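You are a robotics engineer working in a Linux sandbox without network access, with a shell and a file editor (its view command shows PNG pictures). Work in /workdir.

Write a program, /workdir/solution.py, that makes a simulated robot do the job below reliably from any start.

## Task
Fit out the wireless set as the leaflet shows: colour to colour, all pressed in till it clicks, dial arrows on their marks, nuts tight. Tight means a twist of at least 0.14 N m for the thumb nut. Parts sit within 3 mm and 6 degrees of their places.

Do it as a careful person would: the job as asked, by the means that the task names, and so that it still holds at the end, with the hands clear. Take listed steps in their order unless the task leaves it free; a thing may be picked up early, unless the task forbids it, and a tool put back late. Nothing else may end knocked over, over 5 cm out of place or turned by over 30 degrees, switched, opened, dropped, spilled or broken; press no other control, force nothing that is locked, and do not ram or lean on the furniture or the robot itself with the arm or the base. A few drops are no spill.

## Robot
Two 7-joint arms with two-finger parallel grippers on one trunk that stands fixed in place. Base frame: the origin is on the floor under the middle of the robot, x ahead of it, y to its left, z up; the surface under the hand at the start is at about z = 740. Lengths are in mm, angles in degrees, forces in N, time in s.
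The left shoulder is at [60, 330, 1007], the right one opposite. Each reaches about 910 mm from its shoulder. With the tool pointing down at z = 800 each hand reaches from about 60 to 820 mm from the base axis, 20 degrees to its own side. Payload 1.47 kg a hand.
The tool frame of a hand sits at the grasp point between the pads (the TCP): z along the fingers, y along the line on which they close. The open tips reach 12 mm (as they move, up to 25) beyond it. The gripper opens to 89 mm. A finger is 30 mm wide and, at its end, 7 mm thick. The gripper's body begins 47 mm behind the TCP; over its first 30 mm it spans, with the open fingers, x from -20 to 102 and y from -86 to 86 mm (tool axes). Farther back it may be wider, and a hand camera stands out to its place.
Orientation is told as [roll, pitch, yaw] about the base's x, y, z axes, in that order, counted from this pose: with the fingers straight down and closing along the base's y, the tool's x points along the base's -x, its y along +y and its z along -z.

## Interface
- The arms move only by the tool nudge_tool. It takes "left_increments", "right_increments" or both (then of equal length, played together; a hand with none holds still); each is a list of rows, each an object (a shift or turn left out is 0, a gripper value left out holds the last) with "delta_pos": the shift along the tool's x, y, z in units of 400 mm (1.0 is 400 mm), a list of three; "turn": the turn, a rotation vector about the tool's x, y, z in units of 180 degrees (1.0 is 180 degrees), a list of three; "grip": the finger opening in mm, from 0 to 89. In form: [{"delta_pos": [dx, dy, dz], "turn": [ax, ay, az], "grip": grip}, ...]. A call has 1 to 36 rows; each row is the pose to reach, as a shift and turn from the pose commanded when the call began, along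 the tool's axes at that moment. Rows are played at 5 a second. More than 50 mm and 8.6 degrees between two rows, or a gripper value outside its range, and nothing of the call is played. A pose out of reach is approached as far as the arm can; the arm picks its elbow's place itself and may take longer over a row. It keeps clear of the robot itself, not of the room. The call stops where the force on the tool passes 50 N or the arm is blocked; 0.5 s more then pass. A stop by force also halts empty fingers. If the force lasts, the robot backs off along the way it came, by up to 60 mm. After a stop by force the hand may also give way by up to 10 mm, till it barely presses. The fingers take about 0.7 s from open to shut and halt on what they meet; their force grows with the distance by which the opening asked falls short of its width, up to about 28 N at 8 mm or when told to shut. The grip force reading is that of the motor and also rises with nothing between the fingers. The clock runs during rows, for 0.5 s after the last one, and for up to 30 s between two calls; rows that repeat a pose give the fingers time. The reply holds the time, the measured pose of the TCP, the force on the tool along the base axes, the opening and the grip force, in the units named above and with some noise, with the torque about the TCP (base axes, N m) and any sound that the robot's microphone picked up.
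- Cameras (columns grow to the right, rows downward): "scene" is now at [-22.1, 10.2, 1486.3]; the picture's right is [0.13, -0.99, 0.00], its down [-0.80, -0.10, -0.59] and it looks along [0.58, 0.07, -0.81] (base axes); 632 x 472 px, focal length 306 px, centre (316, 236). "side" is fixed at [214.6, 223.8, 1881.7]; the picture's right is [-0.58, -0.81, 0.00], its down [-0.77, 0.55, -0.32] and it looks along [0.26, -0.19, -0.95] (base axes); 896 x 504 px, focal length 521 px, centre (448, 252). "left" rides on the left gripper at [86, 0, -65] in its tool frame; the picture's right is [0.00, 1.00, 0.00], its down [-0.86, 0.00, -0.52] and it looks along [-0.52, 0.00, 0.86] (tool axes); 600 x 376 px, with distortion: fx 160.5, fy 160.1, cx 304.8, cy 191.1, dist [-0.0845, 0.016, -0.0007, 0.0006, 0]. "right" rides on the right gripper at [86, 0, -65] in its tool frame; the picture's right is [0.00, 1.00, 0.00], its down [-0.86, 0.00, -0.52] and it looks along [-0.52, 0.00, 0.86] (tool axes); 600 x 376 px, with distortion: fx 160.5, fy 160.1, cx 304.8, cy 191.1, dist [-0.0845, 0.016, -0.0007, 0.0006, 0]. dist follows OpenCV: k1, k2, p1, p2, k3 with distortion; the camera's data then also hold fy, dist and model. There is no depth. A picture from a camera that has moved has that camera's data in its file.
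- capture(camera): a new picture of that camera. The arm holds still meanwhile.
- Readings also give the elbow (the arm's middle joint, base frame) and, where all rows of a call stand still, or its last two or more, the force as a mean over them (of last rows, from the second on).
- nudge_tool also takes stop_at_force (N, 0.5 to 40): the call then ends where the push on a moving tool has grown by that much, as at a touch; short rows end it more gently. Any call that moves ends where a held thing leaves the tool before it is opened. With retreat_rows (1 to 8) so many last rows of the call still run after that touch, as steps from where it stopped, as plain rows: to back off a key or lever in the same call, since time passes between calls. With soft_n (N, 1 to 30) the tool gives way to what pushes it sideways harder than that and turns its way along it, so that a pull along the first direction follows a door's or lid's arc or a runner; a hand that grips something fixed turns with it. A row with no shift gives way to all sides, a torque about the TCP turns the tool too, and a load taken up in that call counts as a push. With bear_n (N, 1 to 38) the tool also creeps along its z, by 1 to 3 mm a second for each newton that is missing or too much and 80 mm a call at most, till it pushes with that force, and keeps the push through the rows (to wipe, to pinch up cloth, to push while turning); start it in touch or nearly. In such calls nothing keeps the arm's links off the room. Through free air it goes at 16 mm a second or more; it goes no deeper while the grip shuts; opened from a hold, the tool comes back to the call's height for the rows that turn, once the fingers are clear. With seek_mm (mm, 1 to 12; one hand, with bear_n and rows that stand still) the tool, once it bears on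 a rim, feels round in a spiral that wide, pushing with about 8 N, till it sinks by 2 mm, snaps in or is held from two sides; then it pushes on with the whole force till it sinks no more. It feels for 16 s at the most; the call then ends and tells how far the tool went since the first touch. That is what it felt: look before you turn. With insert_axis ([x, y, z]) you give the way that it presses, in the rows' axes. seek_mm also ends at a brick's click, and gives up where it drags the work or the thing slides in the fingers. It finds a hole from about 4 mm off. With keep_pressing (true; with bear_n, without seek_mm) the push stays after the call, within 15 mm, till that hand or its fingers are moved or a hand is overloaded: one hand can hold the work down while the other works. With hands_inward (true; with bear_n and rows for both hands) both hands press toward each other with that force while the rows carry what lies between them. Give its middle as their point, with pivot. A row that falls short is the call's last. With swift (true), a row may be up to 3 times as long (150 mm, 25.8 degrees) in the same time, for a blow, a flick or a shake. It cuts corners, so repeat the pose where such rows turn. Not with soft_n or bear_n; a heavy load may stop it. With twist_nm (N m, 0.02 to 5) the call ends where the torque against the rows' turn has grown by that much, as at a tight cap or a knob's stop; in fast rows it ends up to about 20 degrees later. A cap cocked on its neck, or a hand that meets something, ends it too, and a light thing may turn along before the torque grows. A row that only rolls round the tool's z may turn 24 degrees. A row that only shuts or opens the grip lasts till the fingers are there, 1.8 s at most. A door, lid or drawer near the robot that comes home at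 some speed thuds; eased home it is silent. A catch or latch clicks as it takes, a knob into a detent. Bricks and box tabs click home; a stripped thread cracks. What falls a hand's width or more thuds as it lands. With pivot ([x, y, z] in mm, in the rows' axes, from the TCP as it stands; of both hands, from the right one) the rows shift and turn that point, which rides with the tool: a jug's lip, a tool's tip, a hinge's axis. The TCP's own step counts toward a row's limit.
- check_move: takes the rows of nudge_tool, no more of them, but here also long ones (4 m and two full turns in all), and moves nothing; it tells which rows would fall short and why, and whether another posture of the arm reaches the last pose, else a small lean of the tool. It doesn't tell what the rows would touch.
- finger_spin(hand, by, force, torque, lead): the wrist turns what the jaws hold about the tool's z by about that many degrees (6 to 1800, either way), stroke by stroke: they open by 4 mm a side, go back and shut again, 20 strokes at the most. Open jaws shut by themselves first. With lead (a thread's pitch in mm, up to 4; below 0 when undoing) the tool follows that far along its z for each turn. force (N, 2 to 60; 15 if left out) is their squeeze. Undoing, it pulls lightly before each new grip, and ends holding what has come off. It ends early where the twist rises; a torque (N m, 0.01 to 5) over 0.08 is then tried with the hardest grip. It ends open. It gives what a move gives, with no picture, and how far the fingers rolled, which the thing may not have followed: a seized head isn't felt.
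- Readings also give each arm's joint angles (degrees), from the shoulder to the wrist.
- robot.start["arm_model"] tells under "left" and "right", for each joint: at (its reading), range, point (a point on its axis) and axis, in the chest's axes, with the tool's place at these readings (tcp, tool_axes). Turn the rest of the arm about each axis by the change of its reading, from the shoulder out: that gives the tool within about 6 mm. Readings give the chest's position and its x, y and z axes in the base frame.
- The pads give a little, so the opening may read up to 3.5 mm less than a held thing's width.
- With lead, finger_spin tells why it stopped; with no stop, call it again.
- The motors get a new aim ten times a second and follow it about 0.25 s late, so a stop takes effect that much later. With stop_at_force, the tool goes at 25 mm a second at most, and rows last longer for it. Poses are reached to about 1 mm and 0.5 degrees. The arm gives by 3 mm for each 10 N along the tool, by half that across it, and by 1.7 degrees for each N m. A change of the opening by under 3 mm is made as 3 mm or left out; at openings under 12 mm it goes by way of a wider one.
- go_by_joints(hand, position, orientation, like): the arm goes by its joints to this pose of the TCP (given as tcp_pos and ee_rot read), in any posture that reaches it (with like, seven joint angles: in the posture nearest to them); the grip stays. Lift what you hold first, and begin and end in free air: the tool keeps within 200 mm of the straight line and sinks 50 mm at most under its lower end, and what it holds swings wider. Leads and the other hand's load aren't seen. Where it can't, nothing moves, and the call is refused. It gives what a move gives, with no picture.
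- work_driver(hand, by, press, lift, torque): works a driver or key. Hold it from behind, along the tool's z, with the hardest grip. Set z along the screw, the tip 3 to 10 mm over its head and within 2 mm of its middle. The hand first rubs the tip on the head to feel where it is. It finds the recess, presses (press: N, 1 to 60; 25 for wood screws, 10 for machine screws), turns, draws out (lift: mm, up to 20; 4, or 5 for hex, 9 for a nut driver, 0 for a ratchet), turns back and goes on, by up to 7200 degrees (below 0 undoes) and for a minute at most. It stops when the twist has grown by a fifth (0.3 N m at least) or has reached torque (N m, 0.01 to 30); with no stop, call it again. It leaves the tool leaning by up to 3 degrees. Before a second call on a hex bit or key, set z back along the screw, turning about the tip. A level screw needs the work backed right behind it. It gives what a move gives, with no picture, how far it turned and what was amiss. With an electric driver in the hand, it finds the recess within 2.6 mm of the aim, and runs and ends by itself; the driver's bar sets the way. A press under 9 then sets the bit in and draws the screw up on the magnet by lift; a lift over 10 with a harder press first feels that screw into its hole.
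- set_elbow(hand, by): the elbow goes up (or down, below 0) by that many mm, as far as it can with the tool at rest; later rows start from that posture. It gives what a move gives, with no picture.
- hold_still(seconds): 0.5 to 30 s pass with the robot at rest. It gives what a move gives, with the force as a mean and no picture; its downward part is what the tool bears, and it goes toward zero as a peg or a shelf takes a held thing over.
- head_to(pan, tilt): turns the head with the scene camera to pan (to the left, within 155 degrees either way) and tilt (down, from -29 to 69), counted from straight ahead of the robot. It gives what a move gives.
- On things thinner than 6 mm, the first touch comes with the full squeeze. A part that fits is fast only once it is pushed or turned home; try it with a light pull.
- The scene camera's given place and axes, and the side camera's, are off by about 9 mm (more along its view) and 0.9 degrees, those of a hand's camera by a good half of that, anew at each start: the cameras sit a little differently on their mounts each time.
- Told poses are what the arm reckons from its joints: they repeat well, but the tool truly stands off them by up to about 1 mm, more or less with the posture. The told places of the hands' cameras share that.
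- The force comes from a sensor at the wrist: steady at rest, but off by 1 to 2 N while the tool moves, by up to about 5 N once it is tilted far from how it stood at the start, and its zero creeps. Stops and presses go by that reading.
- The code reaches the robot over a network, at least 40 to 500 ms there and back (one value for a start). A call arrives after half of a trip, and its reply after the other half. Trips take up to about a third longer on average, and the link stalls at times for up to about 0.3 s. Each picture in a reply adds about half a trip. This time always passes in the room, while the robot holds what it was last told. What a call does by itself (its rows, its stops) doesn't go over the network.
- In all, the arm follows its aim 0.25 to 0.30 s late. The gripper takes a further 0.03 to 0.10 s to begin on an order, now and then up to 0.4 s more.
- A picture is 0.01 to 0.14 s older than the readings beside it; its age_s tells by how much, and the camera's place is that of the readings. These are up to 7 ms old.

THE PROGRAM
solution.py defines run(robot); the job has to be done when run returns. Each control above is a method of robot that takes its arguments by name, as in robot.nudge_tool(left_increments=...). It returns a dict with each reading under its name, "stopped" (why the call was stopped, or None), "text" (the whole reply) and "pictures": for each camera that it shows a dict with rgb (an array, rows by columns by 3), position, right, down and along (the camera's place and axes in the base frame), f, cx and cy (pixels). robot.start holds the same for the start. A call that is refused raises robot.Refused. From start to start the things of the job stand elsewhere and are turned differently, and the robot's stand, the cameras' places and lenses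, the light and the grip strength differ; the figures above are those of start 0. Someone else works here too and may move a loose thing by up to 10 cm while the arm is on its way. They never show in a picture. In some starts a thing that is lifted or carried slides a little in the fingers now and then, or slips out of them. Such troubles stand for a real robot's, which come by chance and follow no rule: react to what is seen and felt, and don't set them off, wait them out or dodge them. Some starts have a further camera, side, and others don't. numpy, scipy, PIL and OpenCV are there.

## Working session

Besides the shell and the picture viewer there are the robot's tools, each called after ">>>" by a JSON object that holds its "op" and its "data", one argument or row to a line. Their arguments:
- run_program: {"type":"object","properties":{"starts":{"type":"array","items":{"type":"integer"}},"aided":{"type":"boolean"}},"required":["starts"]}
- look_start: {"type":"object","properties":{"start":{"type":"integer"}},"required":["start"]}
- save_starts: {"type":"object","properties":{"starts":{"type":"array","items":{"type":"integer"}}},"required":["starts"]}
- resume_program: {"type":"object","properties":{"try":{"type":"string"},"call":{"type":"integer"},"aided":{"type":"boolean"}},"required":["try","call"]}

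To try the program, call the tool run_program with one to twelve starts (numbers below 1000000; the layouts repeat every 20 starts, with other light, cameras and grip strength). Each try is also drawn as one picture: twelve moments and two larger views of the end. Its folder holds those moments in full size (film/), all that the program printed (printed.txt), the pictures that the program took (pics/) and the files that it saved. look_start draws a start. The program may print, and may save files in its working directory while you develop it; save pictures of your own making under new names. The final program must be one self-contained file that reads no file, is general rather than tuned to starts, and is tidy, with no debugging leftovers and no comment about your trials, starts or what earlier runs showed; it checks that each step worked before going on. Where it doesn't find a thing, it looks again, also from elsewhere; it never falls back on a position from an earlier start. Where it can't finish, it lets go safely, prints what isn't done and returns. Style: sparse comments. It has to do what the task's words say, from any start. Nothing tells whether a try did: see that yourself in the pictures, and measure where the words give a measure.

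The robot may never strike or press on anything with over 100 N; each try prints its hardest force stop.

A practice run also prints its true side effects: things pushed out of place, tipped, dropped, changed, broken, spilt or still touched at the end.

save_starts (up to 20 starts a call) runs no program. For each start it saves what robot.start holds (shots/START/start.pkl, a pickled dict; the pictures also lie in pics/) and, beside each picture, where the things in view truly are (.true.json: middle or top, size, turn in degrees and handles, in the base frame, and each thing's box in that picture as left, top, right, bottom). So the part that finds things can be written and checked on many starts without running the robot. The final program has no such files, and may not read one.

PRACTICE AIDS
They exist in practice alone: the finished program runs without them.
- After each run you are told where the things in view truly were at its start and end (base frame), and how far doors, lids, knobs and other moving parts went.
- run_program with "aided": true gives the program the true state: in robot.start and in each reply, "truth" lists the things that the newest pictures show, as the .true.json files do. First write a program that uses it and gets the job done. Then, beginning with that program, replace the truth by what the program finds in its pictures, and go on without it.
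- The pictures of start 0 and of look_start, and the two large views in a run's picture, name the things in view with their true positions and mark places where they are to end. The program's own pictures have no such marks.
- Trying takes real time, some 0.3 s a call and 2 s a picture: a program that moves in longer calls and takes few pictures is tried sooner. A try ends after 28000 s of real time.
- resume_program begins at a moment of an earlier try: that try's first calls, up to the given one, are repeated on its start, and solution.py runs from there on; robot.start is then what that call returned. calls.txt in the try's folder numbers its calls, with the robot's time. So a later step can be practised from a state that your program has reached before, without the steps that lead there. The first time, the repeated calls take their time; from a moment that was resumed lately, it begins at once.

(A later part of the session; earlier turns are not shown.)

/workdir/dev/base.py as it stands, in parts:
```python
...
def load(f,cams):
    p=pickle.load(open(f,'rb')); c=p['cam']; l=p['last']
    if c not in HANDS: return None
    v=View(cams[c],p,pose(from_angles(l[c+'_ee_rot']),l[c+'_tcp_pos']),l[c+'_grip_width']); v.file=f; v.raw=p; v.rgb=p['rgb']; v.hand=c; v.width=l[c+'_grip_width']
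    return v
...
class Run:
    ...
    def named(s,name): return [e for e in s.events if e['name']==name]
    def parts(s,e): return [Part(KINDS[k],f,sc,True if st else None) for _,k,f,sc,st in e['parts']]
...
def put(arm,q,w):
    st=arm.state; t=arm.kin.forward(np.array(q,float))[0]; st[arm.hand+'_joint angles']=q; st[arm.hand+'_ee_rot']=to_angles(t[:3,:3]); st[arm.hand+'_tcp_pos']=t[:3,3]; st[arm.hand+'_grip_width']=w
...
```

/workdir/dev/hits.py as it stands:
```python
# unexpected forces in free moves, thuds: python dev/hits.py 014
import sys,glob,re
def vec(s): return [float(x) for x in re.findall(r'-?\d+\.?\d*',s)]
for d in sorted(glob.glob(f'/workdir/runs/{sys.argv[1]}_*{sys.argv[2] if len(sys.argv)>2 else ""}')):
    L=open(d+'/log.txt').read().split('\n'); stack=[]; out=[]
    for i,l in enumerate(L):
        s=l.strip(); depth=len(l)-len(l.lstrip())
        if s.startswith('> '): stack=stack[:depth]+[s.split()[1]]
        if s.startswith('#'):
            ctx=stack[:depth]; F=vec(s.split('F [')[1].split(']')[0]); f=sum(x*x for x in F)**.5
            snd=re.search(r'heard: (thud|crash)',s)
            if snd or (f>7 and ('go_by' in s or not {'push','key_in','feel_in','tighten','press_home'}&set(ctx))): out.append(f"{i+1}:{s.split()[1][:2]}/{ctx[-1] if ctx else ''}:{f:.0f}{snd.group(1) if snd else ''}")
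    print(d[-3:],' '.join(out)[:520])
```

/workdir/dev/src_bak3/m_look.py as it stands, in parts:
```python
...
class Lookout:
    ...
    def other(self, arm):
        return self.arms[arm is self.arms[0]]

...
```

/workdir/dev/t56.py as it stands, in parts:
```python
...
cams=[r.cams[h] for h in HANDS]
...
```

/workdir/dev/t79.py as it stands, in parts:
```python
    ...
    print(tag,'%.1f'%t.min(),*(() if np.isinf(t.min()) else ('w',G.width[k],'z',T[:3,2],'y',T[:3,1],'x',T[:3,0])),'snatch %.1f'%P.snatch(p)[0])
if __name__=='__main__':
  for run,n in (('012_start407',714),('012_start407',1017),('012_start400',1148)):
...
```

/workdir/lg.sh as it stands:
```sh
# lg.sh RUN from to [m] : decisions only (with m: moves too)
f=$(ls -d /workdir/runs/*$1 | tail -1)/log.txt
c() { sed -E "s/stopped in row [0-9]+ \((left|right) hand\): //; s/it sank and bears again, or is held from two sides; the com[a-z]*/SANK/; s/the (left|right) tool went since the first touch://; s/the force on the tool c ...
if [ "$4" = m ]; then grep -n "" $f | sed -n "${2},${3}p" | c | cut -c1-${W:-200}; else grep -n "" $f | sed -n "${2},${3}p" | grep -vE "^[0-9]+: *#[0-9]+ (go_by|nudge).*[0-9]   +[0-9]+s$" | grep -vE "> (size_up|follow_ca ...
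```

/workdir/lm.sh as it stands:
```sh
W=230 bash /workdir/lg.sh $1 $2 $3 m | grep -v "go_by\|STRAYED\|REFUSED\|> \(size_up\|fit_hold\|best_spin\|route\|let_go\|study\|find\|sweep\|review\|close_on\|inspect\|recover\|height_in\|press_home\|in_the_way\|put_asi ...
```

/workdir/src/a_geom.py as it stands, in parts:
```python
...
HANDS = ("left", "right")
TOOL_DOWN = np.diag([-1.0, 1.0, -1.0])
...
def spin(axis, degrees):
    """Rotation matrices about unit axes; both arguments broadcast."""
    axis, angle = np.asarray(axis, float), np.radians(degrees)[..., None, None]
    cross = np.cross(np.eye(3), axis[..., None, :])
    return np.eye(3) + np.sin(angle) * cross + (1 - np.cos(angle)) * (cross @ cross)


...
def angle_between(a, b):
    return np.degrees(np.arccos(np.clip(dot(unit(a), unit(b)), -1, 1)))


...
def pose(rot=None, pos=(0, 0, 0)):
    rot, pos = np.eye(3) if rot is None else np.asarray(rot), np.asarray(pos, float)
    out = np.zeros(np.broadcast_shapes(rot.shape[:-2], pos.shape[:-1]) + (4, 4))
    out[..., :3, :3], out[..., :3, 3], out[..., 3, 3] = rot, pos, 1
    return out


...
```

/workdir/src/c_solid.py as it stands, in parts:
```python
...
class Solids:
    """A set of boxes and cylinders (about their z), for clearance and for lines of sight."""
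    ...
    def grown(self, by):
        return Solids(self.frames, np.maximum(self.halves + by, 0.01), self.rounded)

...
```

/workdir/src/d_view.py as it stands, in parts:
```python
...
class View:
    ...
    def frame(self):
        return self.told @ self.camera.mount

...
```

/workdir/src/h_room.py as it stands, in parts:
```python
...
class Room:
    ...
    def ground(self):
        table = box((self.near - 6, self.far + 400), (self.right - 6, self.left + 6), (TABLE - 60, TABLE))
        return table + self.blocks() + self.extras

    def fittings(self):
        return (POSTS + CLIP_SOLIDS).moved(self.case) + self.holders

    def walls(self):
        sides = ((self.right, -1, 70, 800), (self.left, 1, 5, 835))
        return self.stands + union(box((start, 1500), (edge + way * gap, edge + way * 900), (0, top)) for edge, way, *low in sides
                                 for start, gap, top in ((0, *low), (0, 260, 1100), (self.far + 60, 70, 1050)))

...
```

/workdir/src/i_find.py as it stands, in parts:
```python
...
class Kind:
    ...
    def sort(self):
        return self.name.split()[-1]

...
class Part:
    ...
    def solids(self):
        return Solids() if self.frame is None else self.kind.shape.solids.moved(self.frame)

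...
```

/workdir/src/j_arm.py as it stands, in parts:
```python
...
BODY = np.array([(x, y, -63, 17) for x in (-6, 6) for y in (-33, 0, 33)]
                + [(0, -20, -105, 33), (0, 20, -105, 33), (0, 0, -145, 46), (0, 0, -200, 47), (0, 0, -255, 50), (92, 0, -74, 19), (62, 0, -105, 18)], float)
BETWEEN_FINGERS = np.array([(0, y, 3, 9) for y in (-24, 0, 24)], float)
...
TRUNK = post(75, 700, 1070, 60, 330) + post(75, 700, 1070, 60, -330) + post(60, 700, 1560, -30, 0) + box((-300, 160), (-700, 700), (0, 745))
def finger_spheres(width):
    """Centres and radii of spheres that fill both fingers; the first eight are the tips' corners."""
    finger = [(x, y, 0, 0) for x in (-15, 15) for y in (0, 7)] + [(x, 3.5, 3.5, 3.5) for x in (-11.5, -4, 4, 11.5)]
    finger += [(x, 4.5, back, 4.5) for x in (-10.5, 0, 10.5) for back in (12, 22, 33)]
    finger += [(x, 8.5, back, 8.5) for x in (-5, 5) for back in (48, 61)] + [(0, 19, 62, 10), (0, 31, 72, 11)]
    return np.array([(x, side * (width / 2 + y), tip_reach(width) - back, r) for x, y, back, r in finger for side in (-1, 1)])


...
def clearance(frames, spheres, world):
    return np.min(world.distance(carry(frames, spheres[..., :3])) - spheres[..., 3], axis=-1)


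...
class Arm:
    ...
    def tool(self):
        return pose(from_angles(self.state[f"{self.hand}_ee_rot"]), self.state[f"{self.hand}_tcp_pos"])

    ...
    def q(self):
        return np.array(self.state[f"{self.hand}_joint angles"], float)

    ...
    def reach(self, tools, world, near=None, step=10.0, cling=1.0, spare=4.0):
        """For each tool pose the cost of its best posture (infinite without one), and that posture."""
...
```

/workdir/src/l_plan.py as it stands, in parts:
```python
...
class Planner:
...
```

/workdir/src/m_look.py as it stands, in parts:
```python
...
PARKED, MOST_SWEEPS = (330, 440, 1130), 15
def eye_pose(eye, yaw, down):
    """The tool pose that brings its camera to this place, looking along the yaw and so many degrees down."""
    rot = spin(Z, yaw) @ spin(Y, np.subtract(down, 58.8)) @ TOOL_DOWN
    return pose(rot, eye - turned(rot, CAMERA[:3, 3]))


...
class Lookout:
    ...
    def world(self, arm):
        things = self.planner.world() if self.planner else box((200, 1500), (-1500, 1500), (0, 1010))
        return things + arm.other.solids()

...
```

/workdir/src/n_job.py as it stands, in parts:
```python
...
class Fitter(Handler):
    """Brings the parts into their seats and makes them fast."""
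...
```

View /tmp/a.png

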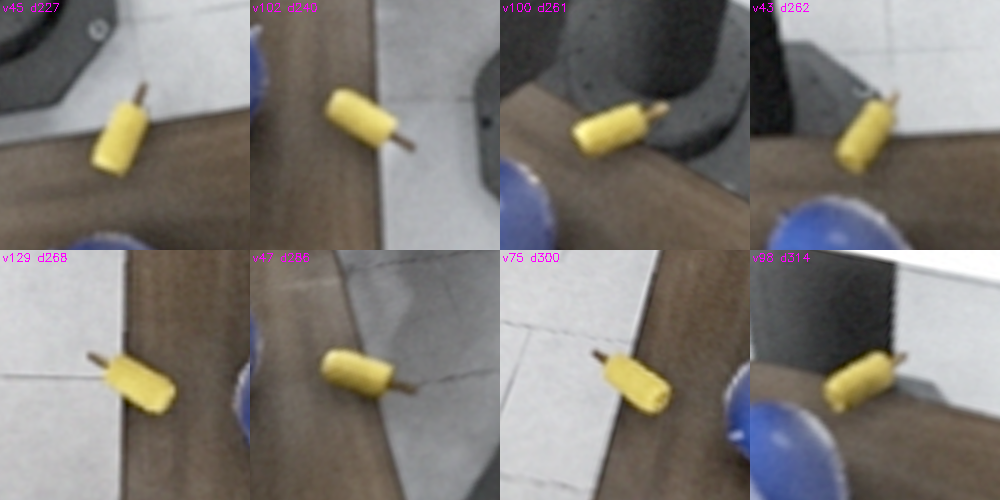

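```bash
cd /workdir && sed -n 1,150p src/h_room.py | grep -v '^$'
```

```text
# ---------------------------------------------------------------- the work place
LEVEL = np.diag([0.01, 0.01, 1e5, 1e5, 1e5, 0.01])
TRAY_SHAPE, RACK_SHAPE = Shape(20).block((-160, 160), (-95, 95), (-16, 0), "pine"), Shape(6)
for ring in itertools.product((36, 121), (-42.5, 42.5)):
    RACK_SHAPE.lathe([(20.5, 0, "pine"), (20.5, 6, "pine"), (15, 6, "pine"), (15, 0, "pine")], pose(pos=[*ring, 0]))
def blend(views, points, read, cover, reach=1e4, wanted=None):
    """The mean of what read(view, pixels) gives at each point, the near views counting most, and its weight."""
    total, weight = 0, np.zeros(points.shape[:-1] + (1,), np.float32)
    for view in views:
        distance = np.linalg.norm(points - view.eye, axis=-1)
        seen = distance < reach
        if wanted:
            seen[seen] = wanted(view.eye, points[seen])
        seen[seen] = view.shows(points[seen], cover)
        trust = (250 / np.maximum(distance[seen, None], 220)) ** 3
        values = read(view, view.project(points[seen])[:, None])
        total = total + np.zeros(points.shape[:-1] + values.shape[1:], np.float32)
        total[seen] += trust * values
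        weight[seen] += trust
    return total / (weight + 0.01), weight[..., 0]
def painted(*paints):
    return lambda view, pixels: view.paint(pixels, np.array([PAINTS.index(paint) for paint in paints]))
def corners_of(solids):
    signs = np.array(list(itertools.product((-1, 1), repeat=3)))
    return carry(solids.frames, solids.halves[:, None] * signs).reshape(-1, 3)
def leaning_wall(x, right, left):
    """What bounds a card stand whose foot begins at x."""
    return box((0, 400), (right, left), (0, 268)).moved(pose(spin(Y, 9), [x, 0, TABLE]))
def stepped_wall(starts, ys):
    cuts = np.r_[0, np.nonzero(np.diff(starts))[0] + 1, len(ys) - 1]
    return union(leaning_wall(starts[a], ys[a] - 5, ys[b] + 5) for a, b in zip(cuts, cuts[1:]))
def hollow_stand(x, middle):
    """A card stand from behind: the foot, which begins at x, the board that leans over it, and two gussets."""
    sides = (middle - 216, middle + 216)
    board = box((0, 90), sides, (-300, 5)).moved(pose(spin(Y, -29), [x + 28, 0, 1003]))
    return board + box((x, x + 200), sides, (0, TABLE + 3)) + union(leaning_wall(x, y - 12, y + 12) for y in (middle - 126, middle + 126))
def find_tray(views, case, end, step=5):
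    """The frame of the top of the tray beyond this end of the case: the oblong of pale pine that stands out best."""
    def pale(view, pixels):
        return (painted("pine")(view, pixels) + ramp(view.tones(pixels)[0] + 0.4, 1.0)) / 2
    middle, (a, b), best = case @ pose(spin(Z, 90), [340 * end, 0, TRAY]), (160 // step, 95 // step), (-9, None)
    for yaw in range(-21, 22, 3):
        frame = middle @ pose(spin(Z, yaw))
        layer, weight = blend(views, level_grid(frame, 300, 220, 0, step), pale, CASE.moved(case))
        layer = np.dstack([layer[..., 0], np.ones(weight.shape, np.float32)]) * (weight[..., None] > 0.01)
        def mean(along, across, dx=0, dy=0):
            sums = np.roll(cv2.blur(layer, (along, across)), (-dy, -dx), axis=(0, 1))[b + 4:-b - 4, a + 4:-a - 4]
            return (sums[..., 0] + 0.03) / (sums[..., 1] + 0.06)
        sides = [mean(3, 2 * b, dx=s * (a - 1)) - mean(3, 2 * b, dx=s * (a + 2)) for s in (-1, 1)]
        sides += [mean(2 * a, 3, dy=s * (b - 1)) - mean(2 * a, 3, dy=s * (b + 2)) for s in (-1, 1)]
        score = np.mean(sides, axis=0) + np.min(sides, axis=0) / 2 + mean(2 * a, 2 * b) / 2
        row, col = np.unravel_index(score.argmax(), score.shape)
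        if score.max() > best[0]:
            best = score.max(), frame @ pose(pos=[(col + a + 4) * step - 300, (row + b + 4) * step - 220, 0])
    return best[1]
class Room:
    """The table with the case and the trays on it, and the bounds within which the hands keep."""
    def __init__(self, case, trays=()):
        self.case, self.trays, self.extras, self.holders = case, trays, Solids(), Solids()
        low, high = self.spread()
        self.near, self.right, self.left, self.far = low[0] - 150, low[1] - 400, high[1] + 400, high[0]
        self.back = self.stands = leaning_wall(self.far - 5, -2000, 2000)
    def blocks(self):
        return CASE.moved(self.case) + union(TRAY_SHAPE.solids.moved(tray) for tray in self.trays)
    def spread(self):
        return np.sort(corners_of(self.blocks()), axis=0)[[0, -1]]
    def ground(self):
        table = box((self.near - 6, self.far + 400), (self.right - 6, self.left + 6), (TABLE - 60, TABLE))
        return table + self.blocks() + self.extras
    def fittings(self):
        return (POSTS + CLIP_SOLIDS).moved(self.case) + self.holders
    def walls(self):
        sides = ((self.right, -1, 70, 800), (self.left, 1, 5, 835))
        return self.stands + union(box((start, 1500), (edge + way * gap, edge + way * 900), (0, top)) for edge, way, *low in sides
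                                 for start, gap, top in ((0, *low), (0, 260, 1100), (self.far + 60, 70, 1050)))
    def level(self, points):
        """The height of the table, tray or panel at these places."""
        blocks = self.blocks()
        over = blocks.distances(points * (1, 1, 0) + (TABLE + 8) * Z) < 0
        return np.max(np.where(over, blocks.frames[:, 2, 3] + blocks.halves[:, 2], TABLE), axis=-1).round()
    def belief(self, place):
        """How far a match counts at this place: the leaflet's pictures and the valve sockets look like parts."""
        return 1.0 if self.back.distance(place) > 0 and POSTS.moved(self.case).distance(place) > -4 else 0.7
    def inside(self, points, by=0.0):
        return (points[..., 0] > self.near + by) & (points[..., 1] > self.right + by) & (points[..., 1] < self.left - by)
    def measure(self, views, step=3):
        """Refine the trays, and find the valve rack and the table's edges."""
        self.trays = refine(TRAY_SHAPE, self.trays, views, (10, 6, 4, 3, 2), CASE.moved(self.case), LEVEL)
        racks = np.concatenate([self.trays, self.trays @ pose(spin(Z, 180))])
        self.extras = RACK_SHAPE.solids.moved(racks[edge_score(RACK_SHAPE, racks, views).argmax()])
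        low, high = self.spread()
        grid = level_grid(pose(pos=(low + high) / 2 * (1, 1, 0)), 450, 900, TABLE, step)
        wood, weight = blend(views, grid, painted("wood"), self.blocks().grown(2))
        wood, xs, ys = np.where(weight > 0.01, wood[..., 0], 0.5), grid[0, :, 0], grid[:, 0, 1]
        def edge(places, share, start, way):
            beyond = places[(way * (places - start) > 10) & (share < 0.3)]
            return way * np.min(way * beyond, initial=way * start + 250)
        self.near, self.far = edge(xs, wood[(ys > low[1]) & (ys < high[1])].mean(axis=0), low[0], -1), high[0]
        share = wood[:, (xs > low[0]) & (xs < high[0])].mean(axis=1)
        self.right, self.left = edge(ys, share, low[1], -1), edge(ys, share, high[1], 1)
    def measure_back(self, views, cover, step=3):
        """Wall off what is not bare wood behind the work."""
        grid = level_grid(pose(pos=[self.far + 30, (self.left + self.right) / 2, 0]), 120, (self.left - self.right) / 2 - 15, TABLE, step)
        red, weight = blend(views, grid, lambda view, pixels: view.tones(pixels)[1], self.blocks().grown(2) + cover.grown(4))
        red, xs, ys, seen = red[..., 0], grid[0, :, 0], grid[:, 0, 1], weight > 0.02
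        other = seen & (red < 0.45 * np.median(red[seen & (xs < self.far - 20)])) & (xs > self.far - 6)
        other = ndimage.binary_opening(other, np.ones((3, 2)))
        starts = ndimage.grey_closing(np.where(other, xs, xs[-1]).min(axis=1), 21, mode="nearest")
        starts = ndimage.grey_opening(starts, 11, mode="nearest") // 6 * 6
        self.back = self.stands = stepped_wall(starts, ys)
        left = ys > self.left - 560
        foot = left & (starts < starts[left].min() + 20)
        if 380 < np.ptp(ys[foot]) < 445 and foot.sum() * step > 330:
            self.stands = stepped_wall(starts + 100 * foot, ys) + hollow_stand(np.median(starts[foot]), ys[foot].min() + 211)
```

```bash
cd /workdir && C=215 bash lm.sh 016_start714 150 300 "s/xx//" | grep -v "< size_up\|look" | head -75
```

```text
152:  #149 l t=221 [655.5 82.7 882.1] [0 -0 90] g 22.1
153:  #150 l t=222 [656.7 83.2 882.1] [0 -0 90] g 22.1
154:  > feel_in left <nut [656.7 83.3 862.7] z[0 0 100] x-152 s=0.75 | T-off [0.3 -0.3 -8.7] yaw=-58.0 tilt=1> seat nut [656.6 82.6 839.2] z[0 0 100] x-152 0
155:   #151 l t=222 [657 82.3 877.7] [-0 -0 90] F [-3.6 1.5 6.3] g 22.1
156:   #152 l t=223 [656.9 82.4 877.7] [-0 -0 90] F [-5.5 1.6 10.8] g 22.1
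157:   #153 l t=226 [655.2 83.2 871.2] [-1 0 90] g 22.1 {bear_n: 10, seek_mm: 3}  SANK [ [-1.4, 0.7, -6.4]]
158:  < feel_in False left <nut [655.7 83 851.8] z[-2 1 100] x-152 s=0.75 | T-off [0.3 -1 -7.8] yaw=-59.0 tilt=0>
159:  #154 l t=227 [654.8 83.3 882.2] [-1 0 90] g 22.1
160:  > show_hold left <nut [655.3 83.1 862.8] z[-2 1 100] x-152 s=0.75 | T-off [0.7 -0.1 -7.8] yaw=-59.0 tilt=0>
163:   < fit_hold [[531.8 59.9 962.3] z[-2 2 100] x178 0.82 0.27]
164:  < show_hold  left <nut [531.2 59.6 970.4] z[-2 2 100] x178 s=0.75 | T-off [0.8 -0.6 -7.4] yaw=-89.0 tilt=0>
166:  #158 l t=231 [655.4 82.5 883 ] [-0 0 90] g 22.1
169:   < fit_hold [[655.7 80.7 857.8] z[0 -1 100] x-153 0.78 0.32]
170:   > show_hold left <nut [655.5 82.5 863.6] z[0 0 100] x-153 s=0.75 | T-off [0.5 -0.5 -7.6] yaw=-59.0 tilt=1>
173:    < fit_hold [[531.3 54.3 968.9] z[-1 2 100] x-153 0.78 0.29]
174:   < show_hold  left <nut [531.3 60.2 971.4] z[-1 0 100] x-153 s=0.75 | T-off [-0.3 -0.2 -8.4] yaw=-65.0 tilt=1>
177:  #163 l t=235 [655.5 82.1 882.6] [-0 0 90] g 21.8
178:  #164 l t=236 [657.1 82.6 882.3] [0 0 90] g 21.8
179:  > feel_in left <nut [657.1 82.6 862.9] z[0 0 100] x-152 s=0.75 | T-off [-0.1 -0.6 -7.9] yaw=-65.0 tilt=1> seat nut [656.9 82.6 839.2] z[0 0 100] x-152 1
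180:   #165 l t=237 [656.9 82.5 876.9] [0 0 90] F [-3.4 1.2 4.7] g 21.8
181:   #166 l t=238 [656.9 82.5 876.8] [-0 0 90] F [-4.7 2.1 8.7] g 21.8
182:   #167 l t=240 [655.4 83.1 870.7] [-1 0 90] F [-0.5 0.4 1 ] g 21.1 {bear_n: 10, seek_mm: 4}  SANK [ [-1.4, 0.4, -6.2]]
183:  < feel_in False left <nut [655.7 83 851.3] z[-2 0 100] x-152 s=0.75 | T-off [0.3 -1 -7.3] yaw=-67.0 tilt=0>
184:  #168 l t=241 [655.4 83.1 871.1] [-0 0 90] F [9 -3.5 -15.6] g 21.1
185:  #169 l t=243 [655.4 83.9 893.7] [-1 0 90] g 0.0  the held thing left the tool 
186:  ~ the left hand was stopped: the held thing left the tool; the commanded
187: ! insert TROUBLE the left hand was stopped: the held thing left the tool; the commanded pose is now the measured one
188:! advance TROUBLE the left hand was stopped: the held thing left the tool; the commanded pose is now the measured one
190: ~ the nut slipped out
191: > seek_near <nut None s=0.75 > [655.9 83.8 874.3]
192:  #170 l t=244 [655.5 83.8 893.9] [-1 0 90] g 88.7
199: < seek_near  <nut [659.2 171.8 829 ] z[-55 84 0] x-147 s=0.38 | T-off [-3.2 -89.8 15 ] yaw=-72.0 tilt=0>
201:> track_case
205:< track_case 
206:> advance <nut [445.2 583.5 750.3] z[-70 15 69] x178 s=0.67 | T-off [-0.2 0.5 -0.3] yaw=-146.0 tilt=46> seat nut
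217: < inspect [v187 v190 v192] <nut [446 583.3 750.2] z[-70 16 69] x152 s=0.59 | T-off [-1 0.7 -0.2] yaw=-146.0 tilt=46>
219: < route move 7.0 [grip left w22 [-7.9 -1.5 24.4] z[0 0 -100] x11] -> [655.9 82.4 839.2] z[0 0 100] x-175 SEAT
223:  #196 l t=282 [421.5 588.1 791.1] [0 -46 -13] F [-0.6 1.9 0.9] g 41.5
224:  #197 l t=284 [434.3 585.3 773.1] [0 -46 -12] F [-1.6 2.6 1.5] g 41.5 {saf: 7}  
225:  #198 l t=286 [434.9 585.7 774.1] [0 -46 -13] F [-1.2 2.7 3.7] g 22.4
227: #199 l t=287 [434.5 585.3 784.7] [0 -46 -13] F [-0.3 1.9 0.4] g 22.1
228: #200 l t=288 [434.1 585 828.2] [-0 -46 -12] F [-0.4 1.8 0.6] g 22.1
229: > insert left <nut [445.8 582.3 805.5] z[-70 16 69] x152 s=0.59 | T-off [-1.8 1.7 -1.5] yaw=-146.0 tilt=46> seat nut arr(24, 4, 4)
232:  #203 l t=294 [649 86.3 887.2] [0 0 150] g 22.1
235:   < fit_hold [[658.2 81 864.2] z[1 0 100] x-40 0.80 0.72]
237:  #205 l t=295 [648.9 86.1 887.7] [0 0 150] g 22.1
238:  > feel_in left <nut [655.8 82.1 863.3] z[0 0 100] x-40 s=0.59 | T-off [1.2 -0.1 -0.3] yaw=8.0 tilt=3> seat nut [656 82.7 839.2] z[0 0 100] x-41 0
239:   #206 l t=296 [649 86.5 884.1] [0 0 150] F [-2.7 1 7.2] g 22.1
240:   #207 l t=297 [649.9 86.4 883.4] [-0 0 150] F [-5.2 2.3 13.3] g 22.1
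241:   #208 l t=314 [653 88.4 882.6] [-1 0 149] F [-1.1 4.1 8.4] g 22.1 {bear_n: 10, seek_mm: 3}  [ [3.1, 1.8, -0.8]]
242:  < feel_in False left <nut [660 84.4 858.2] z[-1 -1 100] x-42 s=0.59 | T-off [1 -0.4 0.8] yaw=6.0 tilt=0>
243:  #209 l t=314 [651.5 86.4 882.6] [-0 0 150] F [0.5 1 2 ] g 22.1
244:  #210 l t=315 [652.3 87.5 886.2] [-0 -0 149] g 22.1
245:  > show_hold left <nut [659.2 83.5 861.8] z[0 -1 100] x-42 s=0.59 | T-off [0.8 -0.5 1.2] yaw=6.0 tilt=0>
254:   < fit_hold [[539.6 55.3 966.8] z[-2 1 100] x-42 0.73 0.65]
255:  < show_hold  left <nut [537.4 56 965.7] z[0 0 100] x-42 s=0.59 | T-off [1.6 0 0.3] yaw=6.0 tilt=0>
257:  #222 l t=337 [648.7 84.8 887.6] [0 0 165] g 22.1
260:   < fit_hold [[658.6 82.1 865.3] z[-1 1 100] x-26 0.77 0.75]
262:  #224 l t=338 [648.6 84.8 887.6] [0 0 165] g 22.1
263:  > feel_in left <nut [656.3 82.6 863.2] z[0 0 100] x-26 s=0.59 | T-off [1.7 0.4 0.8] yaw=22.0 tilt=1> seat nut [656 82.8 839.2] z[0 0 100] x-26 1
264:   #225 l t=339 [648.6 84.4 882.4] [0 0 165] F [-1.8 0.8 4.9] g 22.1
265:   #226 l t=340 [648.7 84.3 882.4] [-0 0 165] F [-2.2 0.4 8.8] g 22.1
266:   #227 l t=357 [648.5 83.7 881.7] [-0 0 165] F [-4.4 0.9 9.6] g 22.1 {bear_n: 10, seek_mm: 4}  [ [-0.3, -0.9, -0.7]]
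267:  < feel_in False left <nut [656.3 81.6 857.3] z[0 0 100] x-26 s=0.59 | T-off [0.7 0.4 1.7] yaw=22.0 tilt=0>
268:  #228 l t=358 [648.6 83.8 881.8] [-0 -0 165] F [-0.1 -1.1 2.1] g 22.1
269:  #229 l t=359 [648 84.8 886.8] [-0 -0 165] g 22.1
270:  > show_hold left <nut [655.7 82.8 862.4] z[0 0 100] x-25 s=0.59 | T-off [1.3 0.2 1.6] yaw=22.0 tilt=1>
275:   < fit_hold [[538.2 53.9 967.3] z[-1 0 100] x-55 0.67 0.65]
276:  < show_hold  left <nut [537.3 54.3 965.6] z[0 -1 100] x-55 s=0.59 | T-off [0.7 -0.3 1.4] yaw=-8.0 tilt=1>
278:  #236 l t=368 [649.6 85.8 887.7] [0 0 150] g 22.1
281:   < fit_hold [[658.2 81 865.7] z[-1 1 100] x-41 0.77 0.76]
283:  #238 l t=369 [649.5 85.9 887.5] [0 0 150] g 22.1
284:  > feel_in left <nut [656.5 81.9 863.1] z[0 0 100] x-41 s=0.59 | T-off [0.5 0.1 1.9] yaw=7.0 tilt=0> seat nut [656.1 82.8 839.2] z[0 0 100] x-41 2
285:   #239 l t=370 [649.3 86.9 881.7] [0 0 150] F [-2.7 0.7 4.8] g 22.1
286:   #240 l t=371 [650.1 86.5 881.7] [0 0 150] F [-4.4 2 8.6] g 22.1
```

```bash
cd /workdir && sed -n 128,176p runs/016_start714/log.txt | cut -c1-230; python - <<'E'
exec(open('/workdir/dev/base.py').read())
from collections import Counter
for run in ('015','016'):
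    C=Counter()
    for d in sorted(glob.glob(f'/workdir/runs/{run}_*')):
        r=Run(d.split('/')[-1])
        for e in r.named('show_hold'):
            n=sum(1 for k in r.ids if e['n0']<k<=e.get('n1',0)); C[n]+=1
            if n<3: print(d[-3:],e['n0'],e['args'][0][5][1],n,end='; ')
    print(run,C)
E
```

```text
 < route move 2.0 ['grip left w22 [-0.   0.  19.4] z[   0    0 -100] x62'] -> [655.6  82.5 839.2] z[  0   0 100] x28 SEAT cpu 0.8
 > close_on <nut [518.7 651.7 747.5] z[  0   0 100] x-178 s=0.75 | T-off [-0.7  0.3 -0.5] yaw=-82.0 tilt=0> grip left w22 [-0.   0.  19.4] z[   0    0 -100] x62
  #134 go_by l t=198 [465.3 689.9 851.6] [  0. -24.  65.] F [-0.4 -0.4  0.3] g 88.7    4s
  #135 go_by l t=201 [517.5 652.3 812.3] [ 0.  0. 64.] F [-0.4  0.   0.1] g 88.7    2s
  #137 nudge l t=202 [518.1 652.6 789.4] [ 0.  0. 64.] F [-0.1  0.2  0.2] g 41.5    2s
  #138 nudge l t=205 [519.5 652.  767.2] [ 0.  0. 64.] F [-0.3  0.   0.1] g 41.5 {'stop_at_force': 7}   4s
  #139 nudge l t=206 [519.5 652.  767. ] [ 0.  0. 64.] F [-0.3  0.1  0.4] g 22.1    2s
 < close_on  <nut [518.7 651.7 747.5] z[  0   0 100] x-178 s=0.75 | T-off [0.3 0.3 0.5] yaw=-82.0 tilt=0> cpu 0.1
 #140 nudge l t=208 [518.7 651.7 778.9] [ 0.  0. 64.] F [ 0.  -0.2 -0.3] g 22.1    3s
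 #141 nudge l t=210 [519.1 652.3 821.7] [ 0.  0. 64.] F [-0.4  0.2  0. ] g 22.1    3s
 > insert left <nut [519.1 652.2 802.3] z[  0   0 100] x-178 s=0.75 | T-off [-1.1 -0.2 -8.3] yaw=-84.0 tilt=1> seat nut arr(24, 4, 4)
  #142 go_by l t=211 [513.6 592.  930.4] [ 0.  0. 64.] F [-0.4  0.  -0.3] g 22.1    2s
  #143 go_by l t=214 [655.8  83.3 897.4] [ 0. -0. 90.] F [-0.4  0.2 -0.2] g 22.1    5s
  #144 nudge l t=216 [655.6  82.2 882.2] [ 0. -0. 90.] F [0.  0.  0.1] g 22.1    3s
  > study_hold left <nut [655.6  82.3 862.8] z[  0   0 100] x-152 s=0.75 | T-off [ 0.4 -0.3 -8.8] yaw=-58.0 tilt=1>
   > fit_hold left <nut [655.6  82.3 862.8] z[  0   0 100] x-152 s=0.75 | T-off [ 0.4 -0.3 -8.8] yaw=-58.0 tilt=1> [v145]
   < fit_hold [[655.7  80.4 856.8] z[  0  -2 100] x-152 0.78 0.31] cpu 0.0
   > show_hold left <nut [655.6  82.3 862.8] z[  0   0 100] x-152 s=0.75 | T-off [ 0.4 -0.3 -8.8] yaw=-58.0 tilt=1>
    #146 go_by l t=218 [531.2  59.7 991.1] [-0. -0. 90.] F [-0.1  0.2  0.1] g 22.1    3s
    > fit_hold left <nut [531.2  59.7 971.7] z[  0   0 100] x-152 s=0.75 | T-off [ 0.8 -0.7 -8.7] yaw=-58.0 tilt=1> [v147]
    < fit_hold [[531.3  57.6 965.4] z[  0   0 100] x-152 0.77 0.28] cpu 0.0
   < show_hold  left <nut [531.2  59.7 971.7] z[  0   0 100] x-152 s=0.75 | T-off [ 0.8 -0.7 -8.7] yaw=-58.0 tilt=1> cpu 0.2
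  < study_hold [651.6 172.6   0. ] z[  0   0 100] x-90 left <nut [531.2  59.7 971.7] z[  0   0 100] x-152 s=0.75 | T-off [ 0.8 -0.7 -8.7] yaw=-58.0 tilt=1> cpu 0.3
  #148 go_by l t=220 [656.1  82.8 897.2] [-0. -0. 90.] F [-0.5  0.1  0. ] g 22.1    3s
  #149 nudge l t=221 [655.5  82.7 882.1] [ 0. -0. 90.] F [-0.2 -0.1 -0.1] g 22.1    2s
  #150 nudge l t=222 [656.7  83.2 882.1] [ 0. -0. 90.] F [-0.3 -0.1 -0.3] g 22.1    1s
  > feel_in left <nut [656.7  83.3 862.7] z[  0   0 100] x-152 s=0.75 | T-off [ 0.3 -0.3 -8.7] yaw=-58.0 tilt=1> seat nut [656.6  82.6 839.2] z[  0   0 100] x-152 0
   #151 nudge l t=222 [657.   82.3 877.7] [-0. -0. 90.] F [-3.6  1.5  6.3] g 22.1    2s
   #152 nudge l t=223 [656.9  82.4 877.7] [-0. -0. 90.] F [-5.5  1.6 10.8] g 22.1    2s
   #153 nudge l t=226 [655.2  83.2 871.2] [-1.  0. 90.] F [0.3 0.5 0.9] g 22.1 {'bear_n': 10, 'seek_mm': 3} row 3 (left): it sank and bears again, or is held from two sides ['the left tool went since the first touch: [-1.4, 0.7, -
  < feel_in False left <nut [655.7  83.  851.8] z[ -2   1 100] x-152 s=0.75 | T-off [ 0.3 -1.  -7.8] yaw=-59.0 tilt=0> cpu 0.0
  #154 nudge l t=227 [654.8  83.3 882.2] [-1.  0. 90.] F [-0.1  0.   0.2] g 22.1    5s
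  > show_hold left <nut [655.3  83.1 862.8] z[ -2   1 100] x-152 s=0.75 | T-off [ 0.7 -0.1 -7.8] yaw=-59.0 tilt=0>
   #155 go_by l t=228 [530.9  60.  989.8] [-1.  0. 60.] F [-0.2  0.1  0. ] g 22.1    3s
   > fit_hold left <nut [531.2  59.6 970.4] z[ -2   2 100] x178 s=0.75 | T-off [ 0.8 -0.6 -7.4] yaw=-89.0 tilt=0> [v156]
   < fit_hold [[531.8  59.9 962.3] z[ -2   2 100] x178 0.82 0.27] cpu 0.1
  < show_hold  left <nut [531.2  59.6 970.4] z[ -2   2 100] x178 s=0.75 | T-off [ 0.8 -0.6 -7.4] yaw=-89.0 tilt=0> cpu 0.2
  #157 go_by l t=230 [656.1  82.6 897.3] [ 0.  0. 90.] F [-0.3  0.2 -0.6] g 22.1    3s
  #158 nudge l t=231 [655.4  82.5 883. ] [-0.  0. 90.] F [-0.5  0.2 -0.1] g 22.1    2s
  > study_hold left <nut [655.5  82.5 863.6] z[  0   0 100] x-153 s=0.75 | T-off [ 0.5 -0.5 -7.6] yaw=-59.0 tilt=1>
   > fit_hold left <nut [655.5  82.5 863.6] z[  0   0 100] x-153 s=0.75 | T-off [ 0.5 -0.5 -7.6] yaw=-59.0 tilt=1> [v159]
   < fit_hold [[655.7  80.7 857.8] z[  0  -1 100] x-153 0.78 0.32] cpu 0.0
   > show_hold left <nut [655.5  82.5 863.6] z[  0   0 100] x-153 s=0.75 | T-off [ 0.5 -0.5 -7.6] yaw=-59.0 tilt=1>
    #160 go_by l t=232 [531.2  60.2 990.8] [-0.  0. 90.] F [ 0.1 -0.4 -0.3] g 21.8    2s
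    > fit_hold left <nut [531.3  60.2 971.4] z[ -1   0 100] x-153 s=0.75 | T-off [-0.3 -0.2 -8.4] yaw=-65.0 tilt=1> [v161]
    < fit_hold [[531.3  54.3 968.9] z[ -1   2 100] x-153 0.78 0.29] cpu 0.0
   < show_hold  left <nut [531.3  60.2 971.4] z[ -1   0 100] x-153 s=0.75 | T-off [-0.3 -0.2 -8.4] yaw=-65.0 tilt=1> cpu 0.2
  < study_hold [651.9 172.6   0. ] z[  0   0 100] x-90 left <nut [531.3  60.2 971.4] z[ -1   0 100] x-153 s=0.75 | T-off [-0.3 -0.2 -8.4] yaw=-65.0 tilt=1> cpu 0.3
  #162 go_by l t=234 [656.4  82.1 897.9] [-0.  0. 90.] F [-0.3  0.2 -0.5] g 21.8    4s
609 2594 silver valve 0; 612 221 nut 2; 612 235 nut 2; 612 1298 red plug 1; 618 835 blue valve 2; 015 Counter({3: 131, 2: 3, 0: 1, 1: 1})
700 464 knob 1; 700 1024 blue plug 1; 709 201 nut 2; 709 969 orange valve 2; 710 494 red plug 2; 710 505 red plug 2; 710 511 red plug 2; 714 145 nut 1; 714 154 nut 1; 714 159 nut 1; 714 229 nut 2; 714 293 nut 1; 714 304 nut 1; 714 316 nut 1; 714 360 nut 1; 714 371 nut 1; 714 383 nut 1; 714 556 nut 1; 714 567 nut 1; 714 580 nut 1; 714 677 nut 1; 714 688 nut 1; 714 700 nut 1; 717 430 knob 1; 719 525 blue plug 2; 719 532 blue plug 1; 719 571 blue plug 1; 016 Counter({3: 125, 1: 20, 2: 7})
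```

```bash
cd /workdir && cat > dev/t93.py <<'E'
# offline: which look poses are feasible in show_hold situations
exec(open('/workdir/dev/base.py').read())
def job_at(r,e):
    class R: start=r.start
    j=Fitter(R); j.room=r.room; j.parts=r.parts(e); j.planner=Planner(j.room,j.arms,j.parts)
    for a in j.arms: a.camera=r.cams[a.hand]
    return j
def hold_in(j,a):
    arm=j.arms[HANDS.index(a[1])]; put(arm,a[6],a[3]); arm.hold=a[4]
    arm.load=min([p for p in j.parts if p.kind.name==a[5][1] and p.frame is not None],key=lambda p:np.linalg.norm(p.frame-a[5][2])); arm.load.frame=arm.tool@arm.hold
    o=arm.other; tools=pose(spin(Z,np.arange(0,360,30))@TOOL_DOWN,np.multiply(PARKED,(1,o.side,1))); c,q=o.reach(tools,Solids()); put(o,q[c.argmin()],89)
    return arm
if __name__=='__main__' and len(sys.argv)>1:
  for spec in sys.argv[1:]:
    run,n=spec.split(':'); r=Run(run); e=[e for e in r.named('fit_hold') if e['n0']>int(n)+1][0]; j=job_at(r,e); arm=hold_in(j,e['args'][0]); place=arm.load.frame[:3,3]; size=arm.load.kind.size
    yaw, down, distance, aside, lower = np.array(list(itertools.product(range(0, 360, 30), (5,25,45), (110,145,190), (-35, 0, 35), (0, 15,30)))).T
    rays=spin(Z, yaw) @ spin(Y, down) @ X; eyes=place-rays*(distance+size)[:,None]; tools=eye_pose(eyes,yaw+aside,down+lower); holder=arm.solids(); w=j.planner.world()+holder.grown(25)+TRUNK
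    S=np.r_[finger_spheres(89)[np.r_[0:8, 34:46]], BODY]; a=clearance(tools,S,w)>=15; b=clearance(tools,np.r_[S,BETWEEN_FINGERS],w)>=15
    c=np.isfinite(arm.other.reach(tools,j.room.walls()+holder.grown(30),arm.other.q)[0])
    print(spec,'clear',a.sum(),'filled',b.sum(),'reach',(a&c).sum(),(b&c).sum(),'lower30',(b&c&(lower==30)).sum(),'angle',np.sort(angle_between(-rays,0.3*Z-arm.side*Y)[b&c])[:3], 'rank', np.sort(np.argsort(np.argsort(np.where(b,distance/40+np.abs(aside)/50+angle_between(-rays,0.3*Z-arm.side*Y)/12,1e9)))[b&c])[:5])
E
python dev/t93.py 016_start714:145 016_start714:293 016_start700:464 016_start700:1024 016_start717:430 016_start719:532
```

```text
016_start714:145 clear 17 filled 15 reach 0 0 lower30 0 angle [] rank []
016_start714:293 clear 16 filled 14 reach 0 0 lower30 0 angle [] rank []
016_start700:464 clear 26 filled 25 reach 0 0 lower30 0 angle [] rank []
016_start700:1024 clear 122 filled 121 reach 0 0 lower30 0 angle [] rank []
016_start717:430 clear 18 filled 18 reach 0 0 lower30 0 angle [] rank []
016_start719:532 clear 125 filled 121 reach 0 0 lower30 0 angle [] rank []
```

```bash
cd /workdir && cat > /tmp/t.py <<'E'
sys_argv=__import__('sys').argv
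exec(open('/workdir/dev/t93.py').read())
for spec in ('016_start714:145','016_start714:209','016_start700:464'):
    run,n=spec.split(':'); r=Run(run); e=[e for e in r.named('fit_hold') if e['n0']>int(n)+1][0]; j=job_at(r,e); arm=hold_in(j,e['args'][0]); place=arm.load.frame[:3,3]; size=arm.load.kind.size
    yaw, down, distance, aside, lower = np.array(list(itertools.product(range(0, 360, 30), (5,25,45), (110,145,190), (-35, 0, 35), (0, 15,30)))).T
    rays=spin(Z, yaw) @ spin(Y, down) @ X; eyes=place-rays*(distance+size)[:,None]; tools=eye_pose(eyes,yaw+aside,down+lower); holder=arm.solids()
    S=np.r_[finger_spheres(89)[np.r_[0:8, 34:46]], BODY]
    print(spec,place,arm.q,arm.tool[:3,2])
    for nm,w in (('ground',j.planner.ground()),('fit',j.room.fittings()),('walls',j.room.walls()),('holder',holder.grown(25)),('trunk',TRUNK)): print(' ',nm,(clearance(tools,S,w)>=15).sum(),end='')
    ok=clearance(tools,S,j.planner.world()+holder.grown(25)+TRUNK)>=15
    print('\n  reach free',np.isfinite(arm.other.reach(tools,Solids())[0]).sum(),'by down',[(d,ok[down==d].sum(),(clearance(tools,S,holder.grown(25))>=15)[down==d].sum(),(clearance(tools,S,j.planner.ground())>=15)[down==d].sum()) for d in (5,25,45)])
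    print('  ',np.c_[yaw,down,distance,aside,lower][ok][:20].tolist())
E
python /tmp/t.py
```

```text
016_start714:145 [530.67  59.39 971.6 ] [ 26.8  13.3   3.6  96.4  -1.1  70.3 -59.4] [ 0.  0. -1.]
  ground 972  fit 972  walls 972  holder 17  trunk 972
  reach free 674 by down [(5, np.int64(17), np.int64(17), np.int64(324)), (25, np.int64(0), np.int64(0), np.int64(324)), (45, np.int64(0), np.int64(0), np.int64(324))]
   [[150, 5, 190, 0, 15], [180, 5, 190, 0, 30], [210, 5, 190, 0, 15], [240, 5, 190, -35, 0], [240, 5, 190, -35, 15], [240, 5, 190, -35, 30], [240, 5, 190, 0, 30], [240, 5, 190, 35, 30], [270, 5, 190, -35, 0], [270, 5, 190, -35, 15], [270, 5, 190, -35, 30], [270, 5, 190, 0, 0], [270, 5, 190, 0, 15], [270, 5, 190, 0, 30], [270, 5, 190, 35, 0], [270, 5, 190, 35, 15], [270, 5, 190, 35, 30]]
016_start714:209 [537.74  55.94 965.56] [25.7 13.3  4.8 96.6 -1.5 70.1 -0.1] [ 0.  0. -1.]
  ground 972  fit 972  walls 972  holder 10  trunk 972
  reach free 670 by down [(5, np.int64(10), np.int64(10), np.int64(324)), (25, np.int64(0), np.int64(0), np.int64(324)), (45, np.int64(0), np.int64(0), np.int64(324))]
   [[0, 5, 190, 35, 0], [30, 5, 190, 0, 15], [60, 5, 190, 0, 30], [90, 5, 190, 0, 15], [90, 5, 190, 0, 30], [210, 5, 190, 0, 15], [210, 5, 190, 0, 30], [240, 5, 190, 0, 30], [270, 5, 190, 0, 15], [300, 5, 190, -35, 0]]
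016_start700:464 [479.88  51.53 967.51] [ 47.3  13.1  -9.7  96.1  -9.6  80.4 -50. ] [-0.    0.26 -0.97]
  ground 972  fit 972  walls 972  holder 26  trunk 972
  reach free 787 by down [(5, np.int64(20), np.int64(20), np.int64(324)), (25, np.int64(6), np.int64(6), np.int64(324)), (45, np.int64(0), np.int64(0), np.int64(324))]
   [[180, 5, 190, 0, 30], [210, 5, 190, -35, 0], [210, 5, 190, 0, 0], [210, 5, 190, 0, 15], [210, 5, 190, 0, 30], [240, 5, 190, -35, 0], [240, 5, 190, -35, 15], [240, 5, 190, -35, 30], [240, 5, 190, 0, 15], [240, 5, 190, 0, 30], [240, 5, 190, 35, 30], [240, 25, 190, -35, 0], [240, 25, 190, 0, 30], [270, 5, 190, -35, 0], [270, 5, 190, -35, 15], [270, 5, 190, -35, 30], [270, 5, 190, 0, 0], [270, 5, 190, 0, 15], [270, 5, 190, 0, 30], [270, 5, 190, 35, 0]]
```

```bash
cd /workdir && python dev/vins.py 016 | cut -c1-200 | awk 'NR<=70'; python dev/hits.py 016 | cut -c1-200 | head -30
```

```text
700@1756 sil t0 T0.3,1.1,-2.0 dy1 t1: 11 P 7(2) 5(6) 4(11) -1*(12) -1(0) 
700@1834 blu t0 : 11 P 6(2) 5(6) 4(12) -1*(11) -1(2) 
700@1936 sil t15 : 12 P 11(6) 5(7) 4(12) 0*(14) 0(1) 
700@2036 ora t15 : 11 P 10(5) 4(9) 4(13) 4(19) -1*(13) -1(0) 
702@1151 sil t0 : 11 P 6(0) 5(6) 4(10) -1*(14) -1(-0) 
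702@1253 blu t15 : 10 P 6(1) 5(5) 3(13) -2*(11) -2(0) 
702@1355 sil t0 T0.6,-0.2,-2.0 dy2 t0: 11 P 7(2) 5(5) 4(12) -1*(10) -1(-1) 
702@1409 ora t0 : 10 P 5(2) 5(7) 4(12) 2(17) -2*(13) -2(-1) 
703@1605 sil t0 : 10 P 9(6) 4(9) 3(15) -1*(19) -1(2) 
703@1704 blu t15 : 11 P 10(5) 5(8) 4(15) -1*(18) -1(1) 
703@1816 sil t15 T0.9,-0.2,-2.3 dy2 t1: 11 P 10(5) 5(8) 4(13) -1*(17) -1(0) 
703@1912 ora t15 : 10 P 10(5) 4(7) 2(14) -1*(19) -1(1) 
706@1329 sil t0 T0.8,0.4,-1.2 dy-3 t0: 11 P 6(2) 5(5) 4(11) -1*(12) -1(0) 
706@1436 blu t15 : 11 P 7(2) 5(7) 4(12) -1*(11) -1(3) 
706@1549 sil t15 : 16 16 16 16 16 10 P 5(1) 4(6) 3(10) -2*(9) -2(3) 
706@1701 ora t15 : 11 P 6(2) 4(7) 4(12) -1*(9) -1(2) 
707@1539 sil t15 T0.2,-0.1,-1.4 dy-2 t1: 15 P 12(0) 10(5) 5(5) 4(12) -1*(9) -1(-3) 
707@1687 blu t0 : 16 P 16(7) 15(13) 15(20) 15(0) 
707@1768 + blu t0 : 16 16 16 16 16 16 16 X
707@1802 + blu t0 : 16 16 16 16 16 16 15 P 15(8) 15(14) 15(20) 15(-0) 
707@2039 blu t15 : 11 P 6(0) 5(5) 4(12) -1*(10) -1(0) 
707@2143 sil t15 : 10 P 9(6) 4(5) 3(13) -2*(15) -2(3) 
707@2305 ora t15 : 15 P 16(6) 6(1) 5(4) 3(11) -2*(11) -2(2) 
709@1142 sil t0 : 11 P 10(6) 5(7) 3(14) -1*(17) -1(1) 
709@1244 blu t0 : 11 P 10(5) 4(4) 4(8) 3(14) -2*(16) -2(1) 
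709@1350 sil t15 T-0.5,0.9,-1.5 dy3 t0: 11 P 10(6) 4(8) 3(13) -1*(18) -1(1) 
709@1473 ora t15 : 11 P 11(6) 6(6) 5(9) 4(15) -1*(16) -0(2) 
710@1537 sil t15 : 11 P 10(6) 4(6) 3(15) -1*(16) -1(1) 
710@1719 blu t15 : 11 P 11(6) 4(7) 3(14) -1*(17) -1(2) 
710@1777 sil t15 T-1.3,0.4,-0.9 dy1 t0: 10 P 9(6) 4(4) 4(8) 2(14) -2*(16) -2(2) 
710@1898 ora t30 : 8 P 7(5) 5(11) 5(18) 5(23) 5(-1) 
711@1090 sil t15 : 11 P 10(6) 4(6) 4(15) -0*(19) -1(2) 
711@1191 blu t15 : 10 P 10(6) 5(8) 3(15) -1*(19) -1(3) 
711@1305 sil t15 T-1.0,-0.8,-1.4 dy2 t0: 10 P 10(5) 5(5) 4(8) 3(14) -1*(16) -1(0) 
711@1405 ora t15 : 12 P 11(4) 5(4) 4(9) 3(14) -1*(17) -1(1) 
712@1247 sil t15 T2.7,-3.4,0.3 dy-4 t3: 15 P 15(10) 15(16) 15(21) 15(22) 15(1) 
712@1331 + sil t26 T2.3,-3.6,3.1 dy-6 t5: 12 P 12(10) 6(6) 1(4) 1(12) -0(21) -0(22) -0(2) 
712@1425 + sil t23 T0.6,-2.2,-0.1 dy-5 t5: 9 P 8(9) 3(8) 3(17) 3(24) 3(1) 
712@1600 sil t15 T2.3,-1.1,-0.8 dy-3 t3: 10 P 8(6) 3(6) 2(13) 2(20) 1(21) 1(1) 
712@1711 blu t15 : 11 P 10(8) 5(7) 3(14) -1*(18) -1(2) 
712@1815 sil t0 : 11 P 10(8) 5(7) 3(14) -1*(14) -1(2) 
712@1915 ora t0 : 14 P 12(4) 10(7) 5(7) 4(12) -1*(10) -1(0) 
714@2226 sil t15 : 14 P 14(6) 14(13) 13(20) 13(21) 13(0) 
714@2369 sil t15 : 9 P 8(6) 4(7) 4(15) 3(24) 3(1) 
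714@2465 + sil t14 : 14 P 14(6) 15(12) 14(19) 14(20) 14(22) 14(0) 
714@2557 + sil t13 : 13 P 13(6) 13(14) 13(22) 13(1) 
714@2703 sil t15 T0.8,0.8,-1.9 dy-5 t0: 11 P 10(5) 5(8) 5(15) 5(22) 5(1) 
714@2831 blu t15 : 11 P 10(5) 4(8) 3(13) -2*(16) -2(1) 
714@3194 ora t15 : 10 P 10(5) 4(4) 4(8) 3(14) -1*(18) -1(1) 
717@1356 sil t15 T1.0,-0.1,-1.5 dy4 t0: 10 P 10(7) 4(9) 3(15) -2*(22) -2(3) 
717@1466 blu t15 : 11 P 10(6) 4(5) 4(10) 4(16) -1*(17) -1(3) 
717@1584 sil t15 : 11 P 10(7) 4(6) 4(10) 3(16) -1*(20) -1(2) 
717@1708 ora t30 : 11 P 10(6) 5(6) 4(10) 3(14) -1*(18) -1(3) 
719@1295 sil t15 : 11 P 10(5) 5(4) 5(8) 3(14) -1*(18) -1(0) 
719@1397 blu t30 : 11 P 10(5) 4(6) 3(12) -2*(14) -2(1) 
719@1462 sil t15 T1.6,2.1,-0.1 dy-4 t3: 15 P 15(5) 15(11) 15(20) 15(21) 15(0) 
719@1543 + sil t15 T1.3,2.8,5.4 dy-4 t7: 10 P 10(6) 10(12) 10(20) 10(21) 10(0) 
719@1624 + sil t3 T2.0,2.6,4.7 dy-4 t6: 10 P 10(6) 10(13) 10(20) 10(23) 10(1) 
719@1770 sil t15 T0.5,2.9,-0.0 dy3 t2: 15 P 15(5) 15(12) 15(19) 15(21) 15(0) 
719@1864 + sil t27 T3.7,-0.4,0.8 dy5 t14: 15 P 15(6) 15(12) 15(21) 15(21) 15(0) 
719@1944 + sil t41 T3.5,-0.1,2.7 dy5 t14: 13 P 13(6) 12(12) 13(18) 13(22) 12(0) 
719@2111 sil t15 T-0.7,1.7,-1.1 dy-7 t2: 10 P 10(5) 6(9) 5(17) 5(21) 5(-0) 
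719@2237 ora t15 : 8 P 7(5) 6(10) 6(17) 6(22) 6(1) 
700 
702 
703 
706 
707 1055:go/hand_over:4thud
709 
710 1077:nu/close_on:9
711 
712 
714 184:nu/insert:18 2644:nu/let_go:1crash
717 
719 
```

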